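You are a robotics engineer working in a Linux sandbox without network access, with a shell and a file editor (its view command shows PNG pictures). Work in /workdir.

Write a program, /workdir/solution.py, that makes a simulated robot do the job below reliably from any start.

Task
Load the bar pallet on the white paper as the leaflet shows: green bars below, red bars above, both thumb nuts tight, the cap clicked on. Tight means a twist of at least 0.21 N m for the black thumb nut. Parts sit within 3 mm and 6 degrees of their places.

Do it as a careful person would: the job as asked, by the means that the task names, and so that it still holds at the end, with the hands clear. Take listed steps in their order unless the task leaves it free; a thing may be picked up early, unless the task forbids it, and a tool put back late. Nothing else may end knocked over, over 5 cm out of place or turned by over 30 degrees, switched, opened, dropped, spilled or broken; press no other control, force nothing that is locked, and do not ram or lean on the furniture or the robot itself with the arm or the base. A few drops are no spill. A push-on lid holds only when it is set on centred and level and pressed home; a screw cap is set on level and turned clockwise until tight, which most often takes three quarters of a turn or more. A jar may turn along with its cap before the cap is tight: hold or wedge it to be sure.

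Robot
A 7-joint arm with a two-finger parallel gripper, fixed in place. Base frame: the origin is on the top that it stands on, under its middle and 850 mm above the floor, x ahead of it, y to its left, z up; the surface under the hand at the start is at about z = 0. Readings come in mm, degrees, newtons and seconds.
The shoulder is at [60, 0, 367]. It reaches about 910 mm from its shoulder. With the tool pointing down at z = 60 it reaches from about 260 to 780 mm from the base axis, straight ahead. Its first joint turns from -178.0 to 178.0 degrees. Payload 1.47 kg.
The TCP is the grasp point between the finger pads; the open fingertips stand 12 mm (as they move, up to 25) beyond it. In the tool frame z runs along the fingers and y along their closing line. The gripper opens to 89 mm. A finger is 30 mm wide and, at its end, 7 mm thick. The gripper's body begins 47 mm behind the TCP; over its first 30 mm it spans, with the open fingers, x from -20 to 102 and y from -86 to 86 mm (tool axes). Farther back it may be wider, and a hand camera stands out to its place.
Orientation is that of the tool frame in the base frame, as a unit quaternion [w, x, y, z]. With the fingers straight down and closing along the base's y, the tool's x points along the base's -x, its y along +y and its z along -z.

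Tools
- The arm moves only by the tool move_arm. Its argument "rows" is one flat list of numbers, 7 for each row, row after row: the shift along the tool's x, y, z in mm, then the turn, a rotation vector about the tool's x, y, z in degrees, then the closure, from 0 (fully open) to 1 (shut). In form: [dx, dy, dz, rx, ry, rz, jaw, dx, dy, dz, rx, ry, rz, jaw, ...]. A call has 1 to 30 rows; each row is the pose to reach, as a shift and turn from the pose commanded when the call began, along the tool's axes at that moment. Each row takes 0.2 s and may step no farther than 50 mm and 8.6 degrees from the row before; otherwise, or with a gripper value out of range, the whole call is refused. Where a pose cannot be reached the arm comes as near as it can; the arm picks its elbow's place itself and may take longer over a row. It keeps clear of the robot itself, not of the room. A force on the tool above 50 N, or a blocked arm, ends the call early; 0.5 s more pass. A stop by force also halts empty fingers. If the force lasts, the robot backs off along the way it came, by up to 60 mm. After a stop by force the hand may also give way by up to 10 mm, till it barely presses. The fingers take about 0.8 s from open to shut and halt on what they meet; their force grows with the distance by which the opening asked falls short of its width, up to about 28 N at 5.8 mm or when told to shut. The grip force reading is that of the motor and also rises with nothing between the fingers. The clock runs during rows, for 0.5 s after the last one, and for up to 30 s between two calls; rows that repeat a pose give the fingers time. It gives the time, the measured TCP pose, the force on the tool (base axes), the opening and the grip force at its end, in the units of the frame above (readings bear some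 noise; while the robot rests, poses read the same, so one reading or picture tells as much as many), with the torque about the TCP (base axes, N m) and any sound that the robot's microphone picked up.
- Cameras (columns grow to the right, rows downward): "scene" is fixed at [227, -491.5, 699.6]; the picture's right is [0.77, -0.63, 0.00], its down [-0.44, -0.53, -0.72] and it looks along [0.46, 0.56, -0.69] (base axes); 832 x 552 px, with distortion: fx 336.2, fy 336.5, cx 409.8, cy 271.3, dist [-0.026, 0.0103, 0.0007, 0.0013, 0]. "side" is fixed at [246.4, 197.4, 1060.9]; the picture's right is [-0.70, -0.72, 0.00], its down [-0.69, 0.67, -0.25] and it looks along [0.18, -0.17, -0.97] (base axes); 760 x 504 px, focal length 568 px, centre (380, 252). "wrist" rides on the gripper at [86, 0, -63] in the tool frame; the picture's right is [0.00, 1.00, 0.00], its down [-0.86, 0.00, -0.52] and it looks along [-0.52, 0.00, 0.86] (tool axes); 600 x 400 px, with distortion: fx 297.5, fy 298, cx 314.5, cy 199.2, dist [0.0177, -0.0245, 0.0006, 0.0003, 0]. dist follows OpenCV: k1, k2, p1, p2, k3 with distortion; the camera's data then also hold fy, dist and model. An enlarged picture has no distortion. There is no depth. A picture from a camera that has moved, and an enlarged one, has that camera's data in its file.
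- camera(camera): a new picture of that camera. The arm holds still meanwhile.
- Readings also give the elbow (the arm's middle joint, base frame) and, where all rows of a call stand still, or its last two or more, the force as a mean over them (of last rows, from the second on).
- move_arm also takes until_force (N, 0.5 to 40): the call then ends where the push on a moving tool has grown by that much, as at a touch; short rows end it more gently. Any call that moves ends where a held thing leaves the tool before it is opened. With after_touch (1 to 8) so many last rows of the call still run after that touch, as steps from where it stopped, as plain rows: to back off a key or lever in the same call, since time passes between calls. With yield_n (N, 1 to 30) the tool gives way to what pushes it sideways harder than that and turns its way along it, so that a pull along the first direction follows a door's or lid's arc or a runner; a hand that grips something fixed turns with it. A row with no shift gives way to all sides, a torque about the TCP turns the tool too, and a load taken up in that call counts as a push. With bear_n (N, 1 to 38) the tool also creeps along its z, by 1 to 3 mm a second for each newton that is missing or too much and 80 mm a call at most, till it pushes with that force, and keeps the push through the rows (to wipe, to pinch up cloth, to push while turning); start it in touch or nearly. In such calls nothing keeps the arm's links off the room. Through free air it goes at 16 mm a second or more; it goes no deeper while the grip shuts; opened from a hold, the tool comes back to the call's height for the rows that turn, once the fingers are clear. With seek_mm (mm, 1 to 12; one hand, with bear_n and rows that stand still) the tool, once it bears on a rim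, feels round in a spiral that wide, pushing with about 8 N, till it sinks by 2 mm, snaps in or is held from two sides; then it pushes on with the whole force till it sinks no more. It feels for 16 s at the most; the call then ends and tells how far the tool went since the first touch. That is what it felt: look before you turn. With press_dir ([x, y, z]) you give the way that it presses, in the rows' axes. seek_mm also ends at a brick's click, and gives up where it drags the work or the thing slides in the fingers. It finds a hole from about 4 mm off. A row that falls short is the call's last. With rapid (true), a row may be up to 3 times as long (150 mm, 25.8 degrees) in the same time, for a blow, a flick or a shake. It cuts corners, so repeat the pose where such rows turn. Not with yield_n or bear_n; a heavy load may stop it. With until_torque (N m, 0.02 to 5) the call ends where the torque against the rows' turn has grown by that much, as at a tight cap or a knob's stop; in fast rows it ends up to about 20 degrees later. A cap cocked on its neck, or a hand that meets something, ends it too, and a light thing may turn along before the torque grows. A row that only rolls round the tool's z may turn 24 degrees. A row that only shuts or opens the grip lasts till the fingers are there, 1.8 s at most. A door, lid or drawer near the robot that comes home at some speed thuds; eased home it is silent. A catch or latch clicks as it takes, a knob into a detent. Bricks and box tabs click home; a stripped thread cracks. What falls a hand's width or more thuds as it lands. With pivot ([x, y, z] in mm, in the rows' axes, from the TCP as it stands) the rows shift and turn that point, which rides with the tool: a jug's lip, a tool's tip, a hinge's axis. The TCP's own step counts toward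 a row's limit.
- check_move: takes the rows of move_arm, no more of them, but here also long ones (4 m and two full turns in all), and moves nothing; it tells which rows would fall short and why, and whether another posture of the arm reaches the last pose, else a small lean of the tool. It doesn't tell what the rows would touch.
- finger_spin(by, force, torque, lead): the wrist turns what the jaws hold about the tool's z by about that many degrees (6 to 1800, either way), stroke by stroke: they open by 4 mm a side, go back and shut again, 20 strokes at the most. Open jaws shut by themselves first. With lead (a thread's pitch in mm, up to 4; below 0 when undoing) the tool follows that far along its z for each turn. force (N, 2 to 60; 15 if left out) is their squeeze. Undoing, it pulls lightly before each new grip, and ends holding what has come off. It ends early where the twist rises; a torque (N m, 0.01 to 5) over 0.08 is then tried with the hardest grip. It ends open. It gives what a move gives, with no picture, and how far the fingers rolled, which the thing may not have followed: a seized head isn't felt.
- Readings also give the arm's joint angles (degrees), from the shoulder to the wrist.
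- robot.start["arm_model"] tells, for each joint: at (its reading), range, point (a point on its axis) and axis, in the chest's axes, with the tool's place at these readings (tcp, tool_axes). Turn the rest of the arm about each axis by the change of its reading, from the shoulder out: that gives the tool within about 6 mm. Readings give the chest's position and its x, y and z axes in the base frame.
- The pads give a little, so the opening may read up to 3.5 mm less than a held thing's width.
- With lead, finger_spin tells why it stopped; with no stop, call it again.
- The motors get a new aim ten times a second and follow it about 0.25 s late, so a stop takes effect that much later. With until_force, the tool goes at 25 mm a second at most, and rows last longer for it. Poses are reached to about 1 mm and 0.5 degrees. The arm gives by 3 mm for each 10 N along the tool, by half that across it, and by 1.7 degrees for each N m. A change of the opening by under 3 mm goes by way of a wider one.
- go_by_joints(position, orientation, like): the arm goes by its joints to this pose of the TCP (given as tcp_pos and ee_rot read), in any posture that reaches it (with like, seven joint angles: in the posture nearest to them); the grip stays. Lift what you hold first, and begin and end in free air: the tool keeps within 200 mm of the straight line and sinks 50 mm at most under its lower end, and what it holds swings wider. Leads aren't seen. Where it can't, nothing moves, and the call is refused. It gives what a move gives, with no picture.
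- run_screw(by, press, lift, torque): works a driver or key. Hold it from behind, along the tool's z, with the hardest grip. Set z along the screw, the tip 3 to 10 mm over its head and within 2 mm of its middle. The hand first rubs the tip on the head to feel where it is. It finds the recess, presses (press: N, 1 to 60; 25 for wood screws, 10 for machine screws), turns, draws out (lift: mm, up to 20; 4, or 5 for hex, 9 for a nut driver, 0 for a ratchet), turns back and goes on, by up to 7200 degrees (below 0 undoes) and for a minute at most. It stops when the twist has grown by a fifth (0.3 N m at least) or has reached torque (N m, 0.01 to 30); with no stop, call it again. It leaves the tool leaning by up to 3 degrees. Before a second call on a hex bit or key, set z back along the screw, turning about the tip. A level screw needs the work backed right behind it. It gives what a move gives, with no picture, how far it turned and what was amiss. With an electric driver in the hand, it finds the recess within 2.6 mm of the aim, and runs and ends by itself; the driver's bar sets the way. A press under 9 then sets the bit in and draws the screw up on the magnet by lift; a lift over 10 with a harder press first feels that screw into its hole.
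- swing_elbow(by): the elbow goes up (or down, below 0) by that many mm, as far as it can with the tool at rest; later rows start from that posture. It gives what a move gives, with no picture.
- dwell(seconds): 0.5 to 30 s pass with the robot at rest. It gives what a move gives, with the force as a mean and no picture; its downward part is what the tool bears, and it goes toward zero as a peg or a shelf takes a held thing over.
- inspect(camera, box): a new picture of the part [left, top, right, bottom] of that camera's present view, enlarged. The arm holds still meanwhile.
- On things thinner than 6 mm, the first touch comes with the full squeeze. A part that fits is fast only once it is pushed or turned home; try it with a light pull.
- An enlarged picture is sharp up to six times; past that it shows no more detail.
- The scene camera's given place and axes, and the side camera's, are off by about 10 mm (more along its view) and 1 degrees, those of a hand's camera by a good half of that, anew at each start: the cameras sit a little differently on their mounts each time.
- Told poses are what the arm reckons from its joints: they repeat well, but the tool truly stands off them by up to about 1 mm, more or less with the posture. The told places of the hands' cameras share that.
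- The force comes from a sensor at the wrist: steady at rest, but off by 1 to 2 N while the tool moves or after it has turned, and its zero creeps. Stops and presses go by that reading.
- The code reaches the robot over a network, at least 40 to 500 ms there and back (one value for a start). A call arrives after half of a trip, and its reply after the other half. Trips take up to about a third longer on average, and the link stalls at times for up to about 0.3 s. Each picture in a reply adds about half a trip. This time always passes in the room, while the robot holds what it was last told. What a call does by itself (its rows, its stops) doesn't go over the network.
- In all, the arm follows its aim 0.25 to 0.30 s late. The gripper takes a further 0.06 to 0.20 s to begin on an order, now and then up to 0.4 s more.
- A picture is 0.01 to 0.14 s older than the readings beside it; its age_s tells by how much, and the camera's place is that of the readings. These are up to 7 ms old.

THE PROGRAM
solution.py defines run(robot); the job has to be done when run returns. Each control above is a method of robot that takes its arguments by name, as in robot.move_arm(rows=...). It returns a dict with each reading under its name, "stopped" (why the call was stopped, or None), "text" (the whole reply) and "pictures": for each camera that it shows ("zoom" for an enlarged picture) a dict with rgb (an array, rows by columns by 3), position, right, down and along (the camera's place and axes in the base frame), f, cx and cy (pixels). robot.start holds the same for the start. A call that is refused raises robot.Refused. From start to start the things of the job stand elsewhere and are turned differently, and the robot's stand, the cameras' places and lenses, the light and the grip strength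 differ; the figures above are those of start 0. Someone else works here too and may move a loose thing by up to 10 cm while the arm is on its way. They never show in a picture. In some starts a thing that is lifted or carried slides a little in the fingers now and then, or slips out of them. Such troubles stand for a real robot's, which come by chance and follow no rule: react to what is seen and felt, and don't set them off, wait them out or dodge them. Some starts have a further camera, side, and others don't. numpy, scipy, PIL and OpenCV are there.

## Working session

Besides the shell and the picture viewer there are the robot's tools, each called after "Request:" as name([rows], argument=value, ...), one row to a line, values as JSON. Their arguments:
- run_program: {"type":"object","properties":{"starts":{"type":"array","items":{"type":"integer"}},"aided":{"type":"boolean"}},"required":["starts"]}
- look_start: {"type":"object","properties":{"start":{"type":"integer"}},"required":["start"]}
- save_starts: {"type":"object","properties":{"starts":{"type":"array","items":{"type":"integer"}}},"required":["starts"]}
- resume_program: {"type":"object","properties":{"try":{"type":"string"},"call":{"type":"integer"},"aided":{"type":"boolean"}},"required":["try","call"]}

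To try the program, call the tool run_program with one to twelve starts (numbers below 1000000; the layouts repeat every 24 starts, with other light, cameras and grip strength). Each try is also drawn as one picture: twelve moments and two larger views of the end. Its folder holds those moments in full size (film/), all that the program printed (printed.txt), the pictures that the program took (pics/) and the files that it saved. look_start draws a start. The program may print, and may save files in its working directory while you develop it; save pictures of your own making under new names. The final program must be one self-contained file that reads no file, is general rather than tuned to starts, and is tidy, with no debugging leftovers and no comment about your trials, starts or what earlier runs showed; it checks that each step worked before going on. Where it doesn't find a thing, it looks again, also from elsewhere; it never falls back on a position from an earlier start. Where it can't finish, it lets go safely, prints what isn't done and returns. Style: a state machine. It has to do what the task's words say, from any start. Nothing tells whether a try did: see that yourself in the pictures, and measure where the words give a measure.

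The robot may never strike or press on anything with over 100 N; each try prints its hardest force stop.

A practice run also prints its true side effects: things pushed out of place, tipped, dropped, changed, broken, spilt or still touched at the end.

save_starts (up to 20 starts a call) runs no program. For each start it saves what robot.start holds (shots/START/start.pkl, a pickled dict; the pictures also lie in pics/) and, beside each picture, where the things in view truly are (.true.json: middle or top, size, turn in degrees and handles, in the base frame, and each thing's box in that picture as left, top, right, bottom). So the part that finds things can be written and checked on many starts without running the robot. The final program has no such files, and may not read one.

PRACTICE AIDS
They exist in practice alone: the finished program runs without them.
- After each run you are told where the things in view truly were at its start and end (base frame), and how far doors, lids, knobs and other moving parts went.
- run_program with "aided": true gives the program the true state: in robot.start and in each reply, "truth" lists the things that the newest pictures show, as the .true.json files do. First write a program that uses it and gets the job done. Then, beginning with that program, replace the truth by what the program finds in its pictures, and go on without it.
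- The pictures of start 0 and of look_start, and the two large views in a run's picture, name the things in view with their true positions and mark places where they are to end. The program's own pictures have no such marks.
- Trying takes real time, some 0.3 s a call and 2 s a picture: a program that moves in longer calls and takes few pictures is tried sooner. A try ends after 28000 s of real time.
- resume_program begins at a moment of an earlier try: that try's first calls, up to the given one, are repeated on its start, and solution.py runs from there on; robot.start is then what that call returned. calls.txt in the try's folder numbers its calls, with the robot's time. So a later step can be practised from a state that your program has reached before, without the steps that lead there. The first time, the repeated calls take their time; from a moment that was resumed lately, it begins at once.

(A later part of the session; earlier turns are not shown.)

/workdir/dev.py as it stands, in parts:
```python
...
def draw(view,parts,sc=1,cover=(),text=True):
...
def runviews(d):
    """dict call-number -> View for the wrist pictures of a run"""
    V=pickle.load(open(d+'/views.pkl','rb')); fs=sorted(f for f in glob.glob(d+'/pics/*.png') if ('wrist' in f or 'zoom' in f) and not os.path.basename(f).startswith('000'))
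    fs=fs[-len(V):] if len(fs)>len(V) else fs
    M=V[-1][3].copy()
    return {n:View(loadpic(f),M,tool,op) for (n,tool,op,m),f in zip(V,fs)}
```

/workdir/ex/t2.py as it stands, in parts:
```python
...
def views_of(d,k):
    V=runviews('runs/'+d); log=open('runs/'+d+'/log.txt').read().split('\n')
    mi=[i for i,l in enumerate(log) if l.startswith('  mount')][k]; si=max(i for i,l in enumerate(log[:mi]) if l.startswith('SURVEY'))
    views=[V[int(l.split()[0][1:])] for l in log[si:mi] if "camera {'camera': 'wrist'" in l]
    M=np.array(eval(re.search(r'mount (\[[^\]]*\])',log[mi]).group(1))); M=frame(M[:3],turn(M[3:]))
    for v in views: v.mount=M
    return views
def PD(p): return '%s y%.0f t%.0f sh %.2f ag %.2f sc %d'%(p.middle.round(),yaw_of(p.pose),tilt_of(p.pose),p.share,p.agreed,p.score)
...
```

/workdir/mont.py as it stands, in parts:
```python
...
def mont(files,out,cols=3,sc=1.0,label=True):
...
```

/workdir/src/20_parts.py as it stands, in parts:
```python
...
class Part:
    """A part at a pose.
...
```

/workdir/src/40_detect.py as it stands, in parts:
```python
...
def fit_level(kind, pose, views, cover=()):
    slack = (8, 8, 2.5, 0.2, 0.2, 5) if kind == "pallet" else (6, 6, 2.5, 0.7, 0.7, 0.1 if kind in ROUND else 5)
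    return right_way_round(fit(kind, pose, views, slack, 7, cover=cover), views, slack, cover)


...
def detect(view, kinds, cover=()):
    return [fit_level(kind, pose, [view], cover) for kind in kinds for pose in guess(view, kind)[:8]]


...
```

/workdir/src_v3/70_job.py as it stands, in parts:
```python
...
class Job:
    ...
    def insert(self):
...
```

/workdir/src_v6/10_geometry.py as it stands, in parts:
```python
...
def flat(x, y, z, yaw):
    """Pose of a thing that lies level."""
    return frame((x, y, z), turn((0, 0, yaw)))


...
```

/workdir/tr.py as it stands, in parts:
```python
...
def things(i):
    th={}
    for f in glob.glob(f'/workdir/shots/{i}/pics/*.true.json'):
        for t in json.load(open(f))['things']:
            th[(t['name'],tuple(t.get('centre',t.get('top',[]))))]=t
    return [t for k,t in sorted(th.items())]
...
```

```bash
cd /workdir; cat src/40_detect.py
```

```text
# ---------------------------------------------------------------- finding parts

CELL = 2.0
PROPPED = 1.2  # the tilt from which the pallet is taken to rest on something
REST_HEIGHT = {"green": 14.5, "red": 14.5, "divider": 20.0, "strap": 20.0, "nut": 10.0, "cap": 11.0, "pallet": 0.0}


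class Overhead:
    """A picture redrawn from above on one level, as far as the arm reaches."""

    def __init__(self, view, level):
        self.view, self.level = view, level
        border = np.mgrid[0:view.width:9j, 0:view.height:9j].reshape(2, -1).T
        spots = np.clip(view.on_level(border, level)[:, :2], (-200, -900), (960, 900))
        self.low = spots.min(0)
        x, y = (np.arange(a, b + CELL, CELL) for a, b in zip(self.low, spots.max(0)))
        grid = np.stack([*np.meshgrid(x, y), np.full((len(y), len(x)), level)], -1)
        self.pixels = view.project(grid)
        self.known = (view.inside(self.pixels) & (view.lookup(view.blocked, self.pixels) == 0)
                      & ((grid - view.eye) @ view.pose[:3, 2] > 30))
        blur = 0.4 * CELL * view.scale(view.on_level([view.centre], level)[0])
        rgb = cv2.GaussianBlur(view.rgb, (0, 0), blur) if blur > 0.6 else view.rgb
        self.rgb = cv2.remap(rgb, self.pixels.astype(np.float32), None, cv2.INTER_LINEAR)

    def place(self, column, row):
        return np.array([*(self.low + CELL * np.array([column, row])), self.level])

    def stencil(self, kind, pose, spot, border):
        """Weights that average inside a part's outline, and in a border round it."""
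        corners = carry(pose, SHAPE[kind].corners)
        slant = (spot - self.view.eye)[:2] / (self.view.eye[2] - self.level)
        shadow = (corners[:, :2] + (corners[:, 2:] - corners[:, 2].mean()) * slant) / CELL
        half = int(np.abs(shadow).max() + border / CELL + 3)
        inner = np.zeros((2 * half + 1,) * 2, np.uint8)
        cv2.fillConvexPoly(inner, cv2.convexHull((16 * (shadow + half)).astype(np.int32)), 1, shift=4)
        away = cv2.distanceTransform(1 - inner, cv2.DIST_L2, 3) * CELL
        ring = (away > 2) & (away <= 2 + border)
        return (inner / inner.sum()).astype(np.float32), (ring / ring.sum()).astype(np.float32)

    def matches(self, kind, look, least, yaws, border=6, lie=np.eye(4)):
        """Poses where `look` (0 to 1) fills a part's outline and stops there, best first."""
        look = np.where(self.known, look, 0).astype(np.float32)
        unknown = (~self.known).astype(np.float32)
        area = 4 * HALF[kind][0] * HALF[kind][1] / CELL ** 2
        pad, found = int(HALF[kind][0] / CELL) + 8, []
        _, _, stats, middles = cv2.connectedComponentsWithStats((look > 0.5).astype(np.uint8))
        for (left, top, width, height, size), middle in zip(stats[1:], middles[1:]):
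            if size < 0.3 * area:
                continue
            window = np.s_[max(top - pad, 0):top + height + pad, max(left - pad, 0):left + width + pad]
            scores = []
            for yaw in yaws:
                inner, ring = self.stencil(kind, flat(0, 0, 0, yaw) @ lie, self.place(*middle), border)
                scores.append(cv2.filter2D(look[window] + 0.4 * unknown[window], -1, inner - ring))
            best, which = np.max(scores, 0), np.argmax(scores, 0)
            peak = (best >= cv2.dilate(best, np.ones((9, 9)))) & (best > least)
            for row, column in np.argwhere(peak):
                x, y, _ = self.place(column + window[1].start, row + window[0].start)
                found.append((best[row, column], flat(x, y, REST_HEIGHT[kind], yaws[which[row, column]]) @ lie))
        poses = []
        for _, pose in sorted(found, key=lambda match: -match[0]):
            if not any(overlap(kind, pose, other) for other in poses):
                poses.append(pose)
        return poses


@functools.lru_cache(maxsize=3)
def overhead(view, level):
    return Overhead(view, level)


def overlap(kind, a, b):
    """Whether two poses of a kind of part claim the same room."""
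    return bool((np.abs(carry(inverse(a), b[:3, 3])[:2]) < 1.6 * np.array(HALF[kind][:2])).all())


def ramp(value, low, high):
    return np.clip((value - low) / (high - low), 0, 1)


def darkness(chart, width):
    """How much darker each place is than what lies round it, for things up to a width."""
    light = np.log(chart.rgb.max(2) + 8)
    cells = int(width / CELL) | 1
    brush = cv2.getStructuringElement(cv2.MORPH_ELLIPSE if cells < 40 else cv2.MORPH_RECT, (cells, cells))
    return cv2.morphologyEx(np.where(chart.known, light, 0), cv2.MORPH_CLOSE, brush) - light


def guess_plates(view, kind):
    """Poses where five dark spots stand like the pallet's pins."""
    chart = overhead(view, REST_HEIGHT[kind] + 4)
    holes = cv2.morphologyEx(np.where(chart.known, darkness(chart, 18), 0), cv2.MORPH_OPEN, np.ones((2, 2)))
    holes = cv2.GaussianBlur(holes, (0, 0), 1.3)
    around = cv2.medianBlur(np.clip(chart.rgb[::2, ::2], 0, 255).astype(np.uint8), 7).astype(np.float32)
    yellow = cue(around, "yellow")
    suits = yellow > 0.3 if kind == "divider" else (yellow < 0.25) & (np.ptp(around, axis=2) < 0.35 * around.max(2))
    spots = np.argwhere((holes >= cv2.dilate(holes, np.ones((7, 7)))) & (holes > 0.1))
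    spots = spots[suits[spots[:, 0] // 2, spots[:, 1] // 2]]
    spots = spots[np.argsort(-holes[tuple(spots.T)])[:400]] @ (1j, 1)
    pattern = np.array([x + 1j * y for x, y, _ in PINS]) / CELL
    way = (spots[None] - spots[:, None]) / (pattern[4] - pattern[0])
    first, last = np.nonzero(np.abs(np.abs(way) - 1) < 0.05)
    places = spots[first, None] + way[first, last, None] * (pattern - pattern[0])
    # A plate that leans shows its two inner holes off their places, both by the same step.
    step = np.array([spots[np.abs(spots - place).argmin()] for place in places[:, 1]]) - places[:, 1]
    misses = [np.abs(place[:, None] - spots).min(1, initial=99) for place in (places[:, 2], places[:, 3] + step)]
    misses = CELL * np.max(misses + [np.abs(step) / 3], 0)
    poses = []
    for k in np.argsort(misses)[:8]:
        middle = places[k, 0] - way[first[k], last[k]] * pattern[0]
        pose = flat(*chart.place(middle.real, middle.imag)[:2], REST_HEIGHT[kind],
                    np.angle(way[first[k], last[k]], deg=True))
        if misses[k] < 4.5 and not any(overlap(kind, pose, other) for other in poses):
            poses.append(pose)
    return poses


def guess(view, kind):
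    """Likely poses of a kind of part in a picture."""
    if kind in PLATES:
        return guess_plates(view, kind)
    chart = overhead(view, REST_HEIGHT[kind] if kind in BARS else 9.0)
    if kind in BARS:
        return chart.matches(kind, ramp(cue(chart.rgb, kind), 0.08, 0.2), 0.5, np.arange(0, 180, 6))
    if kind == "cap":
        return chart.matches(kind, ramp(cue(chart.rgb, "blue"), 0.12, 0.28), 0.45, [0])
    if kind == "nut":
        grey = ramp(np.ptp(chart.rgb, axis=2), 45, 25)
        look = (grey * ramp(darkness(chart, 56), 0.2, 0.55)).astype(np.float32)
        filled = cv2.morphologyEx(look, cv2.MORPH_CLOSE, cv2.getStructuringElement(cv2.MORPH_ELLIPSE, (13, 13)))
        poses = chart.matches(kind, look, 0.45, [0], 5)[:5]
        return poses + [pose for pose in chart.matches(kind, (2 * filled + look) / 3, 0.3, [0], 5)
                        if not any(overlap(kind, pose, other) for other in poses)]
    loaded = np.max([cue(chart.rgb, name) for name in ("red", "green", "yellow")], 0)
    look = np.maximum(ramp(darkness(chart, 170), 0.5, 0.9), 0.45 * ramp(loaded, 0.2, 0.3))
    return chart.matches(kind, look, 0.45, np.arange(0, 180, 5), 12)[:3]


def colours_at(view, pose, points):
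    """Colours of the visible ones among points of a part."""
    world = carry(pose, points)
    return view.lookup(view.rgb, view.project(world)[view.sees(world)])


def hole_contrast(view, pose, middle, radius):
    """How far the colour inside a hole's rim differs from that round it."""
    inside, around = (colours_at(view, pose, drum(*middle[:2], [(r * radius, middle[2]) for r in radii], 10))
                      for radii in ((0.3, 0.65), (1.45, 1.75)))
    if min(len(inside), len(around)) < 8:
        return 0.0
    around = np.median(around, 0)
    return float(np.median(np.linalg.norm(inside - around, axis=1)) / (np.linalg.norm(around) + 20))


def half_turn(pose):
    return pose @ flat(0, 0, 0, 180)


def upside_down(part):
    return part.pose @ frame((0, 0, 5 if part.kind == "nut" else 0), turn((180, 0, 0)))


def right_way_round(part, views, slack, cover=()):
    """Of a part whose outline looks the same from both ends, the way round that its holes or pins show."""
    if part.kind in PLATES:
        return part
    other = upside_down(part) if part.kind in ROUND else half_turn(part.pose)
    both = [fit(part.kind, pose, views, slack, 2.5, cover=cover) for pose in (part.pose, other)]
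    if part.kind not in BARS:
        return max(both, key=lambda p: p.score)
    return max(both, key=lambda p: sum(hole_contrast(view, p.pose, (BAR_HOLE, 0, 12.5), 5.4) for view in views))


def fit_level(kind, pose, views, cover=()):
    slack = (8, 8, 2.5, 0.2, 0.2, 5) if kind == "pallet" else (6, 6, 2.5, 0.7, 0.7, 0.1 if kind in ROUND else 5)
    return right_way_round(fit(kind, pose, views, slack, 7, cover=cover), views, slack, cover)


def fit_askew(part, views, cover=()):
    """The part, or a better fit in which it leans on something or lies on top of it."""
    kind, sight = part.kind, unit(views[0].eye - part.middle)
    level = flat(*part.middle, yaw_of(part.pose) if kind not in ROUND else 0)
    if kind in ROUND:
        tilts = [(2, tilt * heading(yaw)) for tilt in (14, 40, 90, 135) for yaw in range(0, 360, 45)]
        tilts += [(lift, (tilt, 0, 0)) for lift in (0, 25, 50, 75) for tilt in (0, 180)]
    else:
        tilts = [(lift + abs(pitch), (roll, pitch, 0)) for lift in (-7, 0, 12, 26, 44)
                 for roll, pitch in ((0, 0), (0, 13), (0, -13), (20, 0), (-20, 0))]
    slack = (6, 6, 8, 12, 12, 12) if kind in ROUND else (6, 6, 8, 8, 8, 5)
    starts = [part.pose] + [shifted(level @ frame(rotation=turn(tilt)), sight * lift / sight[2])
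                            for lift, tilt in tilts]
    best = max((fit(kind, pose, views, slack, 9 if kind in PLATES else 5, cover=cover) for pose in starts),
               key=lambda p: p.score)
    best = right_way_round(fit(kind, best.pose, views, slack, 4, cover=cover), views, slack, cover)
    return best if best.score > part.score + 0.15 * abs(best.score) else part


def fit_propped(pallet):
    """The pallet, or a better fit in which a corner or a side of it rests on something."""
    askew = fit("pallet", pallet.pose, pallet.views, (4, 4, 5, 4, 4, 2), 6)
    return askew if tilt_of(askew.pose) > PROPPED and askew.score > 1.25 * abs(pallet.score) else pallet


def find_tipped_pallet(views):
    """The pallet where it has tipped over a long edge on to the tips of its pins, or None."""
    slack, starts = (8, 8, 6, 6, 6, 6), []
    for view in views:
        chart = overhead(view, TIPPED[2, 3])
        look = ramp(darkness(chart, 190), 0.5, 0.9)
        for pose in chart.matches("pallet", look, 0.5, np.arange(0, 360, 8), 12, TIPPED)[:2]:
            starts += [pose, flat(*pose[:2, 3], 0, yaw_of(pose) + 180) @ TIPPED]
    rough = [fit("pallet", pose, views, slack, 16) for pose in starts]
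    rough += [fit("pallet", part.pose @ frame((x, 0, 0)), views, slack, 12)
              for part in sorted(rough, key=lambda p: -p.score)[:2] for x in (-40, -20, 20, 40)]
    fine = [fit("pallet", pose, views, slack, 5) for part in sorted(rough, key=lambda p: -p.score)[:3]
            for pose in (part.pose, half_turn(part.pose))]
    return max((part for part in fine if part.share > 0.6 and part.agreed > 0.4), key=lambda p: p.score, default=None)


def detect(view, kinds, cover=()):
    return [fit_level(kind, pose, [view], cover) for kind in kinds for pose in guess(view, kind)[:8]]


def rough_mount(seen):
    """Correct the hand camera's mount till sightings of the same parts from different places coincide."""
    seen = [part for part in seen if part.views]
    if not seen:
        return
    mount, first = seen[0].views[0].mount, seen[0].views[0].mount.copy()
    pixels = [part.views[0].project(part.middle) for part in seen]
    slack = np.array([5, 5, 5, 0.6, 0.6, 0.6])

    def places(change):
        mount[:] = first @ frame(slack[:3] * change[:3], turn(slack[3:] * change[3:]))
        return np.array([part.views[0].on_level(spot, REST_HEIGHT[part.kind])[0] for part, spot in zip(seen, pixels)])

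    told = places(np.zeros(6))
    moves = np.stack([places(step) - told for step in np.eye(6)], -1)[:, :2]
    pairs = [(i, j) for (i, a), (j, b) in itertools.combinations(enumerate(seen), 2)
             if a.kind == b.kind and min(a.share, b.share) > 0.7 and a.views[0] is not b.views[0]
             and gap(told[i], told[j]) < 60 and (a.kind in ROUND or abs(a.pose[:3, 0] @ b.pose[:3, 0]) > 0.99)]
    misses = np.array([(told[i] - told[j])[:2] for i, j in pairs]).reshape(-1, 2)
    slopes = np.array([moves[i] - moves[j] for i, j in pairs]).reshape(-1, 2, 6)

    def solved(weights):
        return -np.linalg.solve(np.einsum("p,pki,pkj->ij", weights, slopes, slopes) + 4 * np.eye(6),
                                np.einsum("p,pki,pk->i", weights, slopes, misses))

    def agreement(change, width):
        return 1 / (1 + np.square((misses + slopes @ change) / width).sum(1)) ** 2

    change = max([np.zeros(6)] + [solved(one) for one in np.eye(len(pairs))],
                 key=lambda c: agreement(c, 6).sum() - c @ c / 20)
    for width in (10, 8, 6, 5, 4):
        change = solved(agreement(change, width))
    for part, place in zip(seen, places(change)):
        part.pose = frame(place, part.pose[:3, :3])


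class Ground:
    """The table as one picture shows it, where the solids in `cover` don't hide it.

    A thing shows by its colour or by the dark line at its foot; a shadow or a sheet of paper doesn't.
    """

    def __init__(self, view, cover):
        chart, near = Overhead(view, 0.0), np.ones((3, 3))
        light = cv2.GaussianBlur(np.log(chart.rgb + 16), (0, 0), 1.0)
        grey = light.mean(2)
        edges = ((cv2.morphologyEx(light - grey[..., None], cv2.MORPH_GRADIENT, near).max(2) > 0.1)
                 | (cv2.morphologyEx(grey, cv2.MORPH_GRADIENT, near) > 0.6)
                 | (cv2.morphologyEx(grey, cv2.MORPH_BLACKHAT, np.ones((5, 5))) > 0.05))
        seen = chart.known & (view.lookup(view.heights(cover), chart.pixels) <= 0)
        room, sight = (CELL * cv2.distanceTransform(np.pad(mask, 1).astype(np.uint8), cv2.DIST_L2, 3)
                       for mask in (seen & ~edges, seen))
        self.low, self.layers = chart.low, np.array([room, sight, np.pad(light.min(2), 1)])

    def at(self, points):
        """For points: the distance to a thing or an unseen place, that to an unseen place, and the whiteness."""
        last = np.array(self.layers.shape[:0:-1]) - 1
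        cells = np.clip(((points[..., :2] - self.low) / CELL + 1.5).astype(int), 0, last)
        return self.layers[:, cells[..., 1], cells[..., 0]]


def ground_grid(middle, half):
    """Points on the table, 4 mm apart."""
    ticks = np.arange(-half, half + 1.0, 4)
    return np.stack([*np.meshgrid(middle[0] + ticks, middle[1] + ticks), np.zeros((len(ticks),) * 2)], -1)


def find_tray(grounds, near):
    """The pose of the bars' tray, whose rim may be hidden in part, or None."""
    grid, options = ground_grid(near, 360), []
    room, sight, _ = np.stack([ground.at(grid) for ground in grounds], 1)
    marked = ((sight > 9).any(0) & ~(room > 5).any(0)).astype(float)
    for yaw in range(0, 90, 2):
        off = np.abs(np.abs(carry(flat(0, 0, 0, -yaw), ground_grid((0, 0), 212))).max(2) - TRAY_HALF + 2)
        rim, beside = off < 4, np.abs(off - 18) < 5
        score = cv2.filter2D(marked, -1, rim / rim.sum() - beside / beside.sum(), borderType=cv2.BORDER_CONSTANT)
        options.append((score.max(), flat(*grid.reshape(-1, 3)[score.argmax()], yaw)))
    score, pose = max(options, key=lambda option: option[0])
    return pose if score > 0.31 else None
```

```bash
cd /workdir; cat > ex/f78.py <<'E'
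import sys; sys.path.insert(0,'/workdir'); sys.path.insert(0,'/workdir/ex')
from t2 import *
V=views_of('023_start78',1)
ims=[]
for i,v in enumerate(V):
    ps=detect(v,['pallet'])
    print(i,[PD(p) for p in ps])
    for p in ps: print('    all:',PD(fit_level('pallet',p.pose,V)))
best=None
for y in (132,-48):
  for dx in (-15,0,15):
    for dy in (-15,0,15):
        p=fit_level('pallet',flat(259.6+dx,156+dy,0,y),V)
        if best is None or p.score>best.score: best=p
print('best',PD(best))
wrong=Part('pallet',flat(259.6,156.1,0,131.8)); wrong.share=0
mont([draw(V[k],[wrong]) for k in (2,3,4)]+[draw(V[k],[best]) for k in (2,3,4)],'tmp/a.png',3,0.9)
E
python3 ex/f78.py; grep -i "pallet" runs/023_start78/printed.txt | head
```

```text
0 []
1 ['[258. 157.  -0.] y132 t0 sh 0.46 ag 0.46 sc 11']
    all: [261. 156.   2.] y132 t0 sh 0.61 ag 0.45 sc 135
2 ['[259. 155.  -0.] y132 t0 sh 0.65 ag 0.65 sc 77']
    all: [261. 156.   2.] y132 t0 sh 0.62 ag 0.44 sc 127
3 []
4 ['[259. 157.   1.] y131 t0 sh 0.47 ag 0.47 sc 15']
    all: [261. 156.   2.] y132 t0 sh 0.63 ag 0.45 sc 145
5 ['[261. 154.  -2.] y132 t0 sh 0.70 ag 0.70 sc 77', '[376. -71.   1.] y-45 t0 sh 0.51 ag 0.51 sc 24']
    all: [260. 156.   1.] y132 t0 sh 0.61 ag 0.45 sc 141
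    all: [375. -75.  -2.] y135 t0 sh 0.43 ag 0.38 sc -36
best [261. 156.   2.] y132 t0 sh 0.63 ag 0.45 sc 145
```

View /workdir/tmp/a.png

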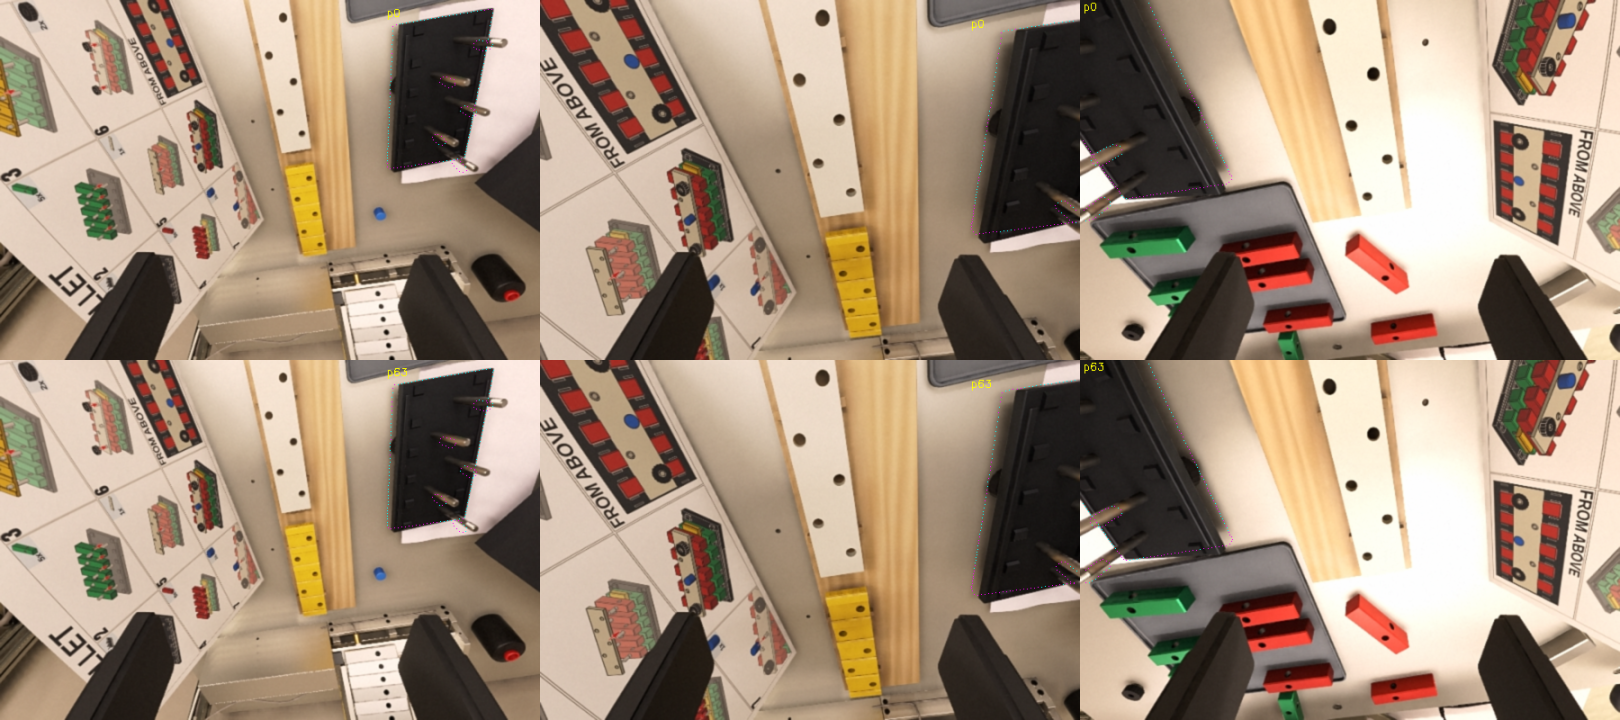

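```bash
cd /workdir; sed -n 73,98p runs/023_start78/log.txt | cut -c1-170; python3 - <<'E'
import sys; sys.path.insert(0,'/workdir'); sys.path.insert(0,'/workdir/ex')
from t2 import *
print([ (t['name'],t['centre']) for t in things(6) if 'nut' in t['name'] or 'pallet' in t['name']])
V=runviews('runs/023_start78')
log=open('runs/023_start78/log.txt').read().split('\n')
cs=[int(l.split()[0][1:]) for l in log[72:98] if "camera {'camera': 'wrist'" in l or 'inspect' in l]
print(cs)
ims=[]
for c in cs:
    ps=detect(V[c],['nut']); print(c,[PD(p) for p in ps])
    ims.append(draw(V[c],ps))
mont(ims,'tmp/a.png',3,0.9)
E
```

```text
RAISE nut
   #57 103s go_by_ [ 407.7 -158.1  199.9] F [ 0.1 -0.6 -0.1] o 44.7  [-18  -4  -6 145  -1  39 -44]  
   #58 105s go_by_ [341.8 100.3 203.6] F [ 0.   0.1 -0.2] o 44.7  [  19  -23   -1  163    6   38 -120]  
   #60 camera {'camera': 'wrist'}
   #61 109s move_a [342.5 100.4 203.3] F [-0.2 -0.5 -0.1] o 60.0    
   #62 110s move_a [341.1 101.8 171.7] F [ 0.2 -0.4 -0.6] o 60.0    
   #63 114s move_a [342.2 107.4 111.7] F [ 0.2 -0.3  0.5] o 60.0 {'until_force': 6}   
   #64 115s move_a [345.1 108.6 115.1] F [ 3.7  2.9 -0.4] o 30.7    
   #65 118s move_a [381.8 144.2 129.4] F [-7.5 -3.6  3.8] o 15.9    
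   #66 120s move_a [387.1 147.1 230.2] F [  0.1   0.  -12.6] o 15.1    
LAY pallet
   #67 122s move_a [418.7 174.2 248.4] F [  0.   -0.1 -12.4] o 15.1    
   #69 camera {'camera': 'wrist'}
   #70 inspect {'camera': 'wrist', 'box': [35, 134, 137, 202]}
   #71 128s move_a [339.2 175.9 249.5] F [  0.2   0.2 -12.5] o 15.1    
   #73 camera {'camera': 'wrist'}
   #74 133s move_a [281.2 114.8 249.6] F [  0.1   0.1 -12.1] o 15.1    
   #76 camera {'camera': 'wrist'}
   #77 138s move_a [318.8 204.8 229.5] F [ -0.2  -0.4 -11.6] o 15.1    
   #78 144s move_a [313.  203.2 114.3] F [ -0.2  -0.4 -12.6] o 15.1 {'until_force': 12}   
   #79 147s move_a [287.3 178.8  88. ] F [  0.2   0.2 -12.6] o 15.1 {'until_force': 6}   
   #80 150s move_a [286.8 179.7  73.3] F [  0.    0.1 -11.6] o 15.1 {'until_force': 4}  STOP stopped in row 10: touchw's line, as far along as the tool got 
   #81 152s move_a [286.4 179.   72.7] F [ 0.6  0.7 -5.3] o 62.3    
   #82 158s move_a [325.4 214.   64.1] F [-0.6 -0.1 -0.3] o 61.5 {'until_force': 15}   
   #83 160s move_a [324.5 214.2 165. ] F [-0.2  0.  -0.2] o 61.5    
  berth [268.7 162.3   0. ] y132.6 t0.0 pallet [268.7 162.3   0. ] y132.6 t0.0 cpu 4.0
[('bar pallet', [335.0, 104.0, 49.0]), ('black thumb nut', [275.0, 253.0, 8.0]), ('black thumb nut', [334.0, 181.0, 9.0])]
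[60, 69, 70, 73, 76]
60 ['[ 336. -272.    9.] y-0 t0 sh 0.95 ag 0.95 sc 56', '[272. -36.  10.] y-0 t0 sh 0.41 ag 0.41 sc 0', '[359. -99.   9.] y0 t0 sh 0.48 ag 0.48 sc 7', '[500. -63.  14.] y-0 t180 sh 0.32 ag 0.32 sc -13', '[ 570. -140.   11.] y0 t0 sh 0.43 ag 0.43 sc 1', '[388.  39.  10.] y0 t0 sh 0.26 ag 0.26 sc -19', '[281. 156.  10.] y0 t0 sh 0.25 ag 0.25 sc -27', '[ 523. -131.   11.] y-0 t0 sh 0.36 ag 0.36 sc -5']
69 ['[ 337. -272.    9.] y0 t0 sh 0.98 ag 0.98 sc 52', '[320. 171.  10.] y0 t0 sh 0.64 ag 0.64 sc 33', '[273. -38.  10.] y0 t0 sh 0.37 ag 0.37 sc -4', '[572. 370.  10.] y0 t0 sh 0.41 ag 0.41 sc 0', '[ 465. -405.   10.] y0 t0 sh 0.50 ag 0.50 sc 6', '[675. 263.  14.] y-0 t180 sh 0.33 ag 0.33 sc -11', '[605. 327.  10.] y0 t0 sh 0.42 ag 0.42 sc 1', '[ 370. -158.   10.] y0 t0 sh 0.21 ag 0.21 sc -20']
70 ['[270. -36.   8.] y0 t0 sh 0.24 ag 0.24 sc -72']
73 ['[ 336. -272.    9.] y0 t0 sh 0.94 ag 0.94 sc 45', '[ 455. -411.   10.] y0 t0 sh 0.41 ag 0.41 sc 0', '[ 349. -111.    9.] y0 t0 sh 0.44 ag 0.44 sc 2', '[ 394. -136.    9.] y0 t0 sh 0.31 ag 0.31 sc -8', '[149. 102.  10.] y-0 t0 sh 0.40 ag 0.40 sc -1', '[408. -53.  10.] y0 t0 sh 0.35 ag 0.35 sc -5', '[679. 266.  10.] y-0 t0 sh 0.32 ag 0.32 sc -9', '[271. -34.   9.] y-0 t0 sh 0.54 ag 0.54 sc 14']
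76 ['[ 357. -100.   15.] y-0 t180 sh 0.36 ag 0.36 sc -6', '[318. 171.   9.] y0 t0 sh 0.64 ag 0.64 sc 29', '[360.  -8.   9.] y0 t0 sh 0.26 ag 0.26 sc -15', '[270. -36.  15.] y0 t180 sh 0.48 ag 0.48 sc 9', '[ 382. -206.   16.] y0 t180 sh 0.44 ag 0.44 sc 3', '[212. 154.  10.] y0 t0 sh 0.33 ag 0.33 sc -11', '[ 384. -150.   15.] y-0 t180 sh 0.53 ag 0.53 sc 7', '[249. 114.  10.] y0 t0 sh 0.31 ag 0.31 sc -13']
```

View /workdir/tmp/a.png

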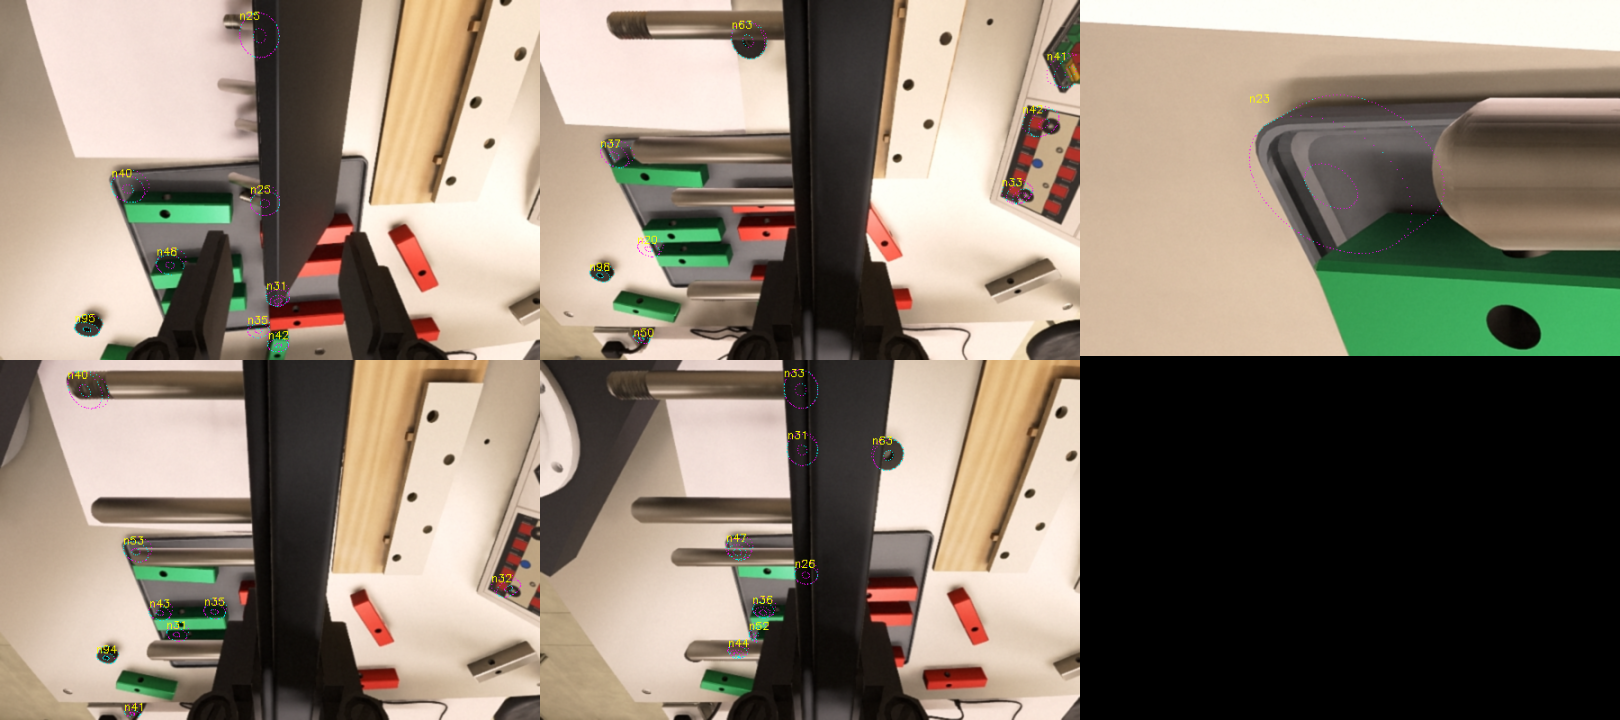

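```bash
cd /workdir; grep -n -v "^   #" runs/023_start79/log.txt | cut -c1-200 | sed -n 2,175p | grep -v "^[0-9]*:    \(red\|strap\|divider\|nut\|cap\)"
```

```text
24:  mount [-0.5, 0.3, 1.3, -0.2, 1.0, -0.2] pallet ('[218.5 352.6  -0.5] y90.1 t0.2', (0.94), 761)
28:    green [214.6 110.2  16.2] y178.8 t0.9 0.97 0.67
34:    green [ 176.4 -129.3   11.5] y-0.6 t0.5 0.9 0.85
35:    green [214.2  10.8  16.4] y178.2 t0.1 0.85 0.71
36:    green [214.6 160.3  16. ] y-179.0 t1.5 0.81 0.73
37:    green [204.2 -46.2  15.4] y175.5 t0.3 0.78 0.66
40:CHOOSE 
41:  target green [ 176.4 -129.3   11.5] y-0.6 t0.5 0.9 tool [ 193.8 -129.7   36.7] y-0.5 t7.8 cpu 6.1
42:APPROACH green
46:  target green [ 175.2 -128.7   10.9] y-0.9 t0.7 0.77 tool [ 202.4 -129.2   36.4] y-0.9 t7.3 cpu 1.4
47:PICK green
54:ALIGN green
59:  held [-22.7  -0.6  26.9   0.    7.9  -0.2] 0.99
60:  pallet True [218.8 352.5  -0.4] y90.1 t0.2 0.86
61:  pin 1 goal [244.9 310.9  47.7] y-0.1 t7.8
62:INSERT green
66:CHECK green
70:  pallet True [218.7 352.7  -0.4] y90.1 t0.2 0.85
71:  on pin 0.2 ((0.58), [-0.1, 0.0])
72:CHOOSE green
73:  target green [214.6 160.3  16. ] y-179.0 t1.5 0.81 tool [194.  159.3  41.1] y1.2 t7.9 cpu 6.6
74:APPROACH green
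77:  target green [213.9 160.5  15.9] y-178.8 t0.6 0.92 tool [193.1 160.1  40.8] y1.2 t7.4 cpu 2.0
78:PICK green
84:ALIGN green
88:  held [24.8 -1.  21.4 -0.1  7.8 -0. ] 0.97
89:  pallet True [219.1 352.8  -0.3] y90.2 t0.2 0.77
90:  pin 2 goal [197.3 351.8  48.7] y0.2 t7.7
91:INSERT green
95:CHECK green
99:  pallet True [219.  352.7  -0.3] y90.1 t0.2 0.81
100:  on pin -0.6 ((0.6), [0.4, -0.4])
101:CHOOSE green
102:  target green [213.4 109.7  14.2] y179.0 t0.2 0.74 tool [192.8 110.   39.3] y-1.0 t7.9 cpu 4.7
103:APPROACH green
106:  target green [213.2 110.6  13.2] y179.0 t0.0 0.75 tool [212.6 110.7  38.4] y-1.0 t8.0 cpu 2.0
107:PICK green
114:ALIGN green
115:SET_DOWN green
119:  held [ 4.6 -0.7 21.7  0.   8.1 -0. ] 0.88
128:CHOOSE green
129:  target green [510.3 -23.7  12.4] y177.3 t0.0 0.0 tool [496.3 -23.   37.8] y-2.7 t0.0 cpu 0.1
130:APPROACH green
133:  target green [511.3 -23.4  13.3] y177.3 t0.3 0.88 tool [497.4 -22.7  38.8] y-2.7 t0.3 cpu 0.7
134:PICK green
140:ALIGN green
145:ALIGN green
148:SURVEY green
167:  pallet True [218.5 352.6  -0.3] y90.1 t0.2 0.9
168:  mount [-0.5, 0.3, 1.3, -0.2, 1.0, -0.2] pallet ('[218.5 352.6  -0.3] y90.1 t0.2', (0.9), 706)
177:    green [214.1  10.7  16.3] y178.3 t0.4 0.8 0.71
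178:    green [204.3 -46.7  15. ] y175.1 t0.4 0.76 0.64
181:    green [219.4 397.9  25.3] y-14.1 t0.1 0.61 0.54
182:CHOOSE green
183:  target green [219.4 397.9  25.3] y-14.1 t0.1 0.61 tool [230.  395.2  49.7] y165.9 t16.1 cpu 1.4
184:APPROACH green
187:CHOOSE green
188:  target green [214.1  10.7  16.3] y178.3 t0.4 0.8 tool [207.   10.8  40.8] y-1.6 t15.9 cpu 11.5
189:APPROACH green
194:  target green [213.6  10.9  15.3] y178.0 t0.2 0.68 tool [206.5  11.1  39.7] y-1.9 t16.1 cpu 2.1
195:PICK green
201:ALIGN green
202:SET_DOWN green
206:  held [15.4 -0.  20.7 -0.1 15.9 -0.2] 0.99
214:CHOOSE green
215:  target green [510.  -23.2  12.2] y176.9 t0.0 0.0 tool [496.  -22.4  37.6] y-3.1 t0.0 cpu 8.7
216:APPROACH green
219:  target green [510.3 -22.2  13.4] y177.0 t0.2 0.84 tool [496.4 -21.5  38.9] y-3.0 t0.2 cpu 1.0
220:PICK green
226:ALIGN green
232:  held [13.  -0.8 27.3 -0.1 -0.  -0.1] 0.92
233:  pallet True [218.2 352.7  -0.3] y90.1 t0.2 0.79
234:  pin 0 goal [205.2 270.   51.5] y-0.1 t0.2
235:INSERT green
246:ALIGN green
249:  held [13.1 -0.9 26.3 -0.1 -0.  -0.1] 0.96
250:  pallet True [218.  354.9  -0.3] y89.6 t0.2 0.78
251:  pin 0 goal [204.1 272.2  50.6] y-0.6 t0.2
252:INSERT green
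263:SURVEY green
281:  pallet True [217.9 355.   -0.3] y88.9 t0.2 0.9
282:  mount [-0.5, 0.3, 1.3, -0.2, 1.0, -0.2] pallet ('[217.9 355.   -0.3] y88.9 t0.2', (0.9), 699)
287:    green [204.6 -46.8  15.2] y174.9 t0.5 0.94 0.85
294:    green [219.  400.2  26.2] y-16.3 t0.2 0.69 0.58
295:CHOOSE green
296:  target green [219.  400.2  26.2] y-16.3 t0.2 0.69 tool [230.6 401.2  50.3] y163.7 t18.8 cpu 3.2
297:APPROACH green
303:  target green [219.2 399.   25. ] y-14.9 t2.8 0.72 tool [229.7 399.9  49.6] y165.6 t16.0 cpu 3.9
304:PICK green
311:SURVEY green
329:  pallet True [217.8 356.4  -0.4] y89.1 t0.1 0.94
330:  mount [-0.5, 0.3, 1.3, -0.2, 1.0, -0.2] pallet ('[217.8 356.4  -0.4] y89.1 t0.1', (0.94), 708)
340:    green [204.5 -46.2  15.7] y175.1 t0.5 0.86 0.82
343:    green [218.9 399.3  25.7] y-13.1 t0.2 0.64 0.48
344:CHOOSE green
345:  target green [218.9 399.3  25.7] y-13.1 t0.2 0.64 tool [230.3 401.   49.8] y-13.0 t18.7 cpu 3.5
346:APPROACH green
349:  target green [220.4 399.8  28.2] y-12.6 t0.4 0.56 tool [228.7 402.3  53. ] y-12.6 t13.0 cpu 2.9
350:PICK green
358:SURVEY green
377:  pallet True [217.9 358.2  -0.4] y89.3 t0.1 0.91
378:  mount [-0.5, 0.3, 1.3, -0.2, 1.0, -0.2] pallet ('[217.9 358.2  -0.4] y89.3 t0.1', (0.91), 659)
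388:    green [204.3 -46.6  15. ] y174.9 t0.5 0.81 0.79
391:CHOOSE green
392:  target green [204.3 -46.6  15. ] y174.9 t0.5 0.81 tool [197.1 -46.2  39.4] y-4.9 t16.0 cpu 1.3
393:APPROACH green
398:  target green [201.9 -46.1  13.4] y174.6 t0.1 0.82 tool [194.8 -45.5  37.9] y-5.4 t15.9 cpu 1.6
399:PICK green
405:ALIGN green
406:SET_DOWN green
410:  held [14.3 -0.2 18.1  0.1 15.8 -0.1] 1.0
418:CHOOSE green
419:  target green [509.8 -23.7  13. ] y176.8 t0.0 0.0 tool [495.8 -22.9  38.4] y-3.2 t0.0 cpu 0.1
420:APPROACH green
423:  target green [511.2 -22.6  13.6] y176.7 t0.5 0.84 tool [497.4 -21.8  39.1] y-3.3 t0.5 cpu 0.6
424:PICK green
430:ALIGN green
436:  held [12.9  1.  29.3  0.  -0.  -0.1] 0.88
437:  pallet True [218.5 358.2  -0.3] y89.3 t0.2 0.75
438:  pin 3 goal [231.8 398.   53.6] y179.2 t0.1
439:INSERT green
445:CHECK green
```

View /workdir/runs/023_start79/film.png

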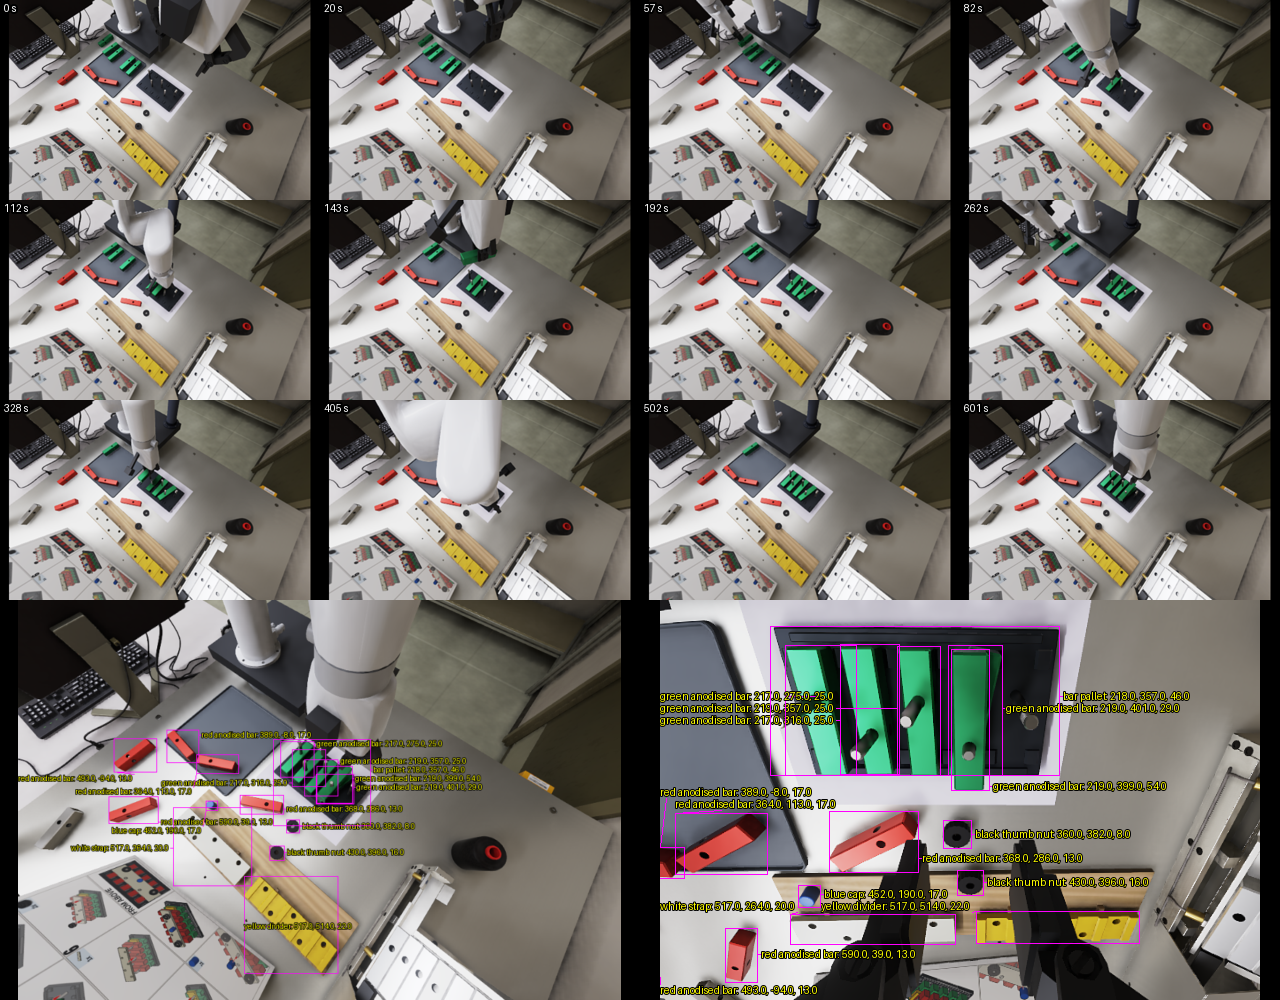

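```bash
cd /workdir; sed -n '134,148p;235,263p;304,311p;350,358p;439,452p' runs/023_start79/log.txt | cut -c1-210; cat runs/023_start79/printed.txt | tail -5
```

```text
PICK green
   #98 165s move_a [498.1 -22.8  81.1] F [ 0.1 -0.2  0.2] o 38.4    
   #100 168s move_a [497.9 -22.6  39.2] F [ 0.  -0.1  0.1] o 38.1 {'until_force': 7}   
   #101 169s move_a [497.7 -22.7  39.1] F [ 0.3 -0.2  0. ] o 24.9    
   #102 170s move_a [497.2 -22.7  68.6] F [ 0.2 -0.1 -1.8] o 24.9    
   #103 172s move_a [497.5 -23.  165. ] F [-0.1  0.2 -1.8] o 24.9    
ALIGN green
   #104 173s go_by_ [470.  -4. 200.] F [ 0.   0.1 -1.8] o 24.9  [ -1   0   1 140   0  40   0]  
   #105 175s go_by_ [350.8 194.7 183.3] F [ 0.2  0.  -1.6] o 24.9  [ 29  -8   5 152   1  36 -57]  
   #106 177s go_by_ [232.5 394.2 166.6] F [ 0.3 -0.3 -1.6] o 24.9  [  60    8    6  137   -2   35 -112]  
   #107 179s move_a [232.9 393.5 146.6] F [ 0.4 -0.4 -0.2] o 0.0   STOP stopped in row 1: the held thing left the tool; the commanded pose is  
ALIGN green
   #108 180s move_a [232.9 393.5 146.5] F [ 0.4 -0.1 -0.1] o 31.9    
   #109 181s move_a [232.8 393.3 165.2] F [ 0.3 -0.1  0.2] o 31.9    
SURVEY green
INSERT green
   #175 311s move_a [204.6 269.9 137.1] F [ 0.  -0.3 -1.5] o 24.9    
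   #176 313s move_a [205.3 270.4 115.2] F [ 0.  -0.3  0.4] o 24.9 {'until_force': 7}  STOP stopped in row 6: touchw's line, as far along as the tool got 
   #177 319s move_a [205.1 270.2 112.9] F [ 0.1 -0.7 -2.2] o 24.9 {'wig': 1}   
   #178 320s move_a [205.1 270.3 116.1] F [-0.1 -0.3 -2. ] o 24.9    
   #179 321s move_a [205.1 270.3 115.2] F [-0.1 -0.6  0.4] o 24.9 {'until_force': 11}  STOP stopped in row 2: touchw's line, as far along as the tool got 
   #180 328s move_a [205.2 271.1 113.3] F [-0.5  2.5 -1.9] o 24.9 {'wig': 1}   
   #181 329s move_a [205.2 270.4 116.2] F [ 0.4  1.8 -0.8] o 24.9    
   #182 330s move_a [205.1 270.5 115.1] F [-0.1  0.7  0.7] o 24.9 {'until_force': 11}  STOP stopped in row 2: touchw's line, as far along as the tool got 
   #183 330s move_a [205.1 270.8 118.4] F [ 0.   1.2 -1.7] o 24.9    
   #184 332s move_a [204.8 269.7 148.1] F [ 0.1  0.2 -1.9] o 24.9 {'until_force': 9}   
ALIGN green
   #185 333s move_a [204.9 269.8 147.9] F [-0.1 -0.1 -1.8] o 24.9    
   #187 camera {'camera': 'wrist'}
  held [13.1 -0.9 26.3 -0.1 -0.  -0.1] 0.96
  pallet True [218.  354.9  -0.3] y89.6 t0.2 0.78
  pin 0 goal [204.1 272.2  50.6] y-0.6 t0.2
INSERT green
   #188 336s move_a [204.1 272.5 136.2] F [ 0.   0.1 -1.6] o 24.9    
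   #189 337s move_a [204.  272.8 115. ] F [-0.3 -0.9  1.3] o 24.9 {'until_force': 7}  STOP stopped in row 6: touchw's line, as far along as the tool got 
   #190 344s move_a [204.1 272.6 113. ] F [-0.3  0.1 -2. ] o 24.9 {'wig': 1}   
   #191 345s move_a [204.1 272.3 116.2] F [ 0.1  0.  -1.6] o 24.9    
   #192 346s move_a [204.1 272.2 114.2] F [-0.1 -0.4 -1.9] o 24.9 {'until_force': 11}  STOP stopped in row 2: touchw's line, as far along as the tool got 
   #193 352s move_a [203.6 272.9 112.6] F [-0.1 -0.1 -1.8] o 24.9 {'wig': 1}   
   #194 353s move_a [203.5 272.  116.3] F [-0.1 -0.1 -2. ] o 24.9    
   #195 355s move_a [203.8 272.1  99.4] F [-0.3 -0.4  1.4] o 9.5 {'until_force': 11}  STOP stopped in row 6: touchw's line, as far along as the tool got 
   #196 356s move_a [203.8 272.1  99.4] F [0.1 0.  0.1] o 32.5    
   #197 358s move_a [203.8 272.2 164.8] F [0.1 0.  0. ] o 32.5    
SURVEY green
PICK green
   #228 416s move_a [241.3 403.6  90.2] F [0.6 0.2 0.1] o 38.4    
   #230 418s move_a [230.1 399.9  50.2] F [-0.1  0.   0.1] o 38.4 {'until_force': 7}   
   #231 420s move_a [230.2 399.2  50.2] F [-0.7 -2.8  1.9] o 26.0    
   #232 421s move_a [230.  399.4  50.2] F [-0.4 -1.4  0.2] o 26.0 {'until_force': 8}  STOP stopped in row 3: touchw's line, as far along as the tool got 
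   #233 422s move_a [230.1 399.9  50.6] F [-0.1  0.   0.1] o 31.9    
   #234 424s move_a [230.  398.5 165.9] F [-0.2 -0.3 -0.2] o 31.9    
SURVEY green
PICK green
   #261 476s move_a [249.  417.9 164.8] F [-0.2  0.1  0.4] o 38.1    
   #262 478s move_a [235.8 408.4  94.2] F [-0.4  0.3  0.6] o 38.1    
   #264 480s move_a [228.5 401.7  52.5] F [-0.1  0.1  0. ] o 38.1 {'until_force': 7}   
   #265 481s move_a [228.8 401.2  52.9] F [-0.4 -3.1  1.5] o 26.0    
   #266 483s move_a [228.6 402.2  55. ] F [-0.3 -1.   1.7] o 26.0 {'until_force': 8}  STOP stopped in row 4: touchw's line, as far along as the tool got 
   #267 484s move_a [228.7 402.   53.4] F [0.1 0.2 0.3] o 32.5    
   #268 486s move_a [228.5 401.7 163.3] F [ 0.  -0.3  0.1] o 32.5    
SURVEY green
INSERT green
   #331 584s move_a [231.7 398.2 125.1] F [ 0.5 -0.2 -1.9] o 24.9    
   #332 586s move_a [231.4 398.2  84. ] F [-0.1 -0.4 -1. ] o 24.9 {'until_force': 7}  STOP stopped in row 11: touchw's line, as far along as the tool got 
   #333 593s move_a [232.4 397.5  83.1] F [ 0.4 -1.3  3.8] o 24.9 {'wig': 1}   
   #334 594s move_a [231.4 397.7  84.1] F [ 0.3 -0.7 -2. ] o 24.9    
   #335 595s move_a [232.1 397.6  82.5] F [-0.1 -0.3 -0.2] o 24.9 {'until_force': 11}  STOP stopped in row 3: touchw's line, as far along as the tool got 
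CHECK green
   #336 596s move_a [231.7 397.9  82.7] F [-0.2  0.1 -0.1] o 32.5    
   #337 598s move_a [232.1 397.3 165. ] F [-0.1 -0.1 -0.1] o 32.5    
   #339 camera {'camera': 'wrist'}
  pallet True [219.  357.3  -0.3] y89.1 t0.2 0.82
  on pin None None
FINISH green
   #340 601s move_a [232.  398.4 220.7] F [-0.1  0.   0.1] o 32.5    
Not done. Still to put on: 2 x green, 1 x divider, 5 x red, 1 x strap, 2 x nut, 1 x cap
```

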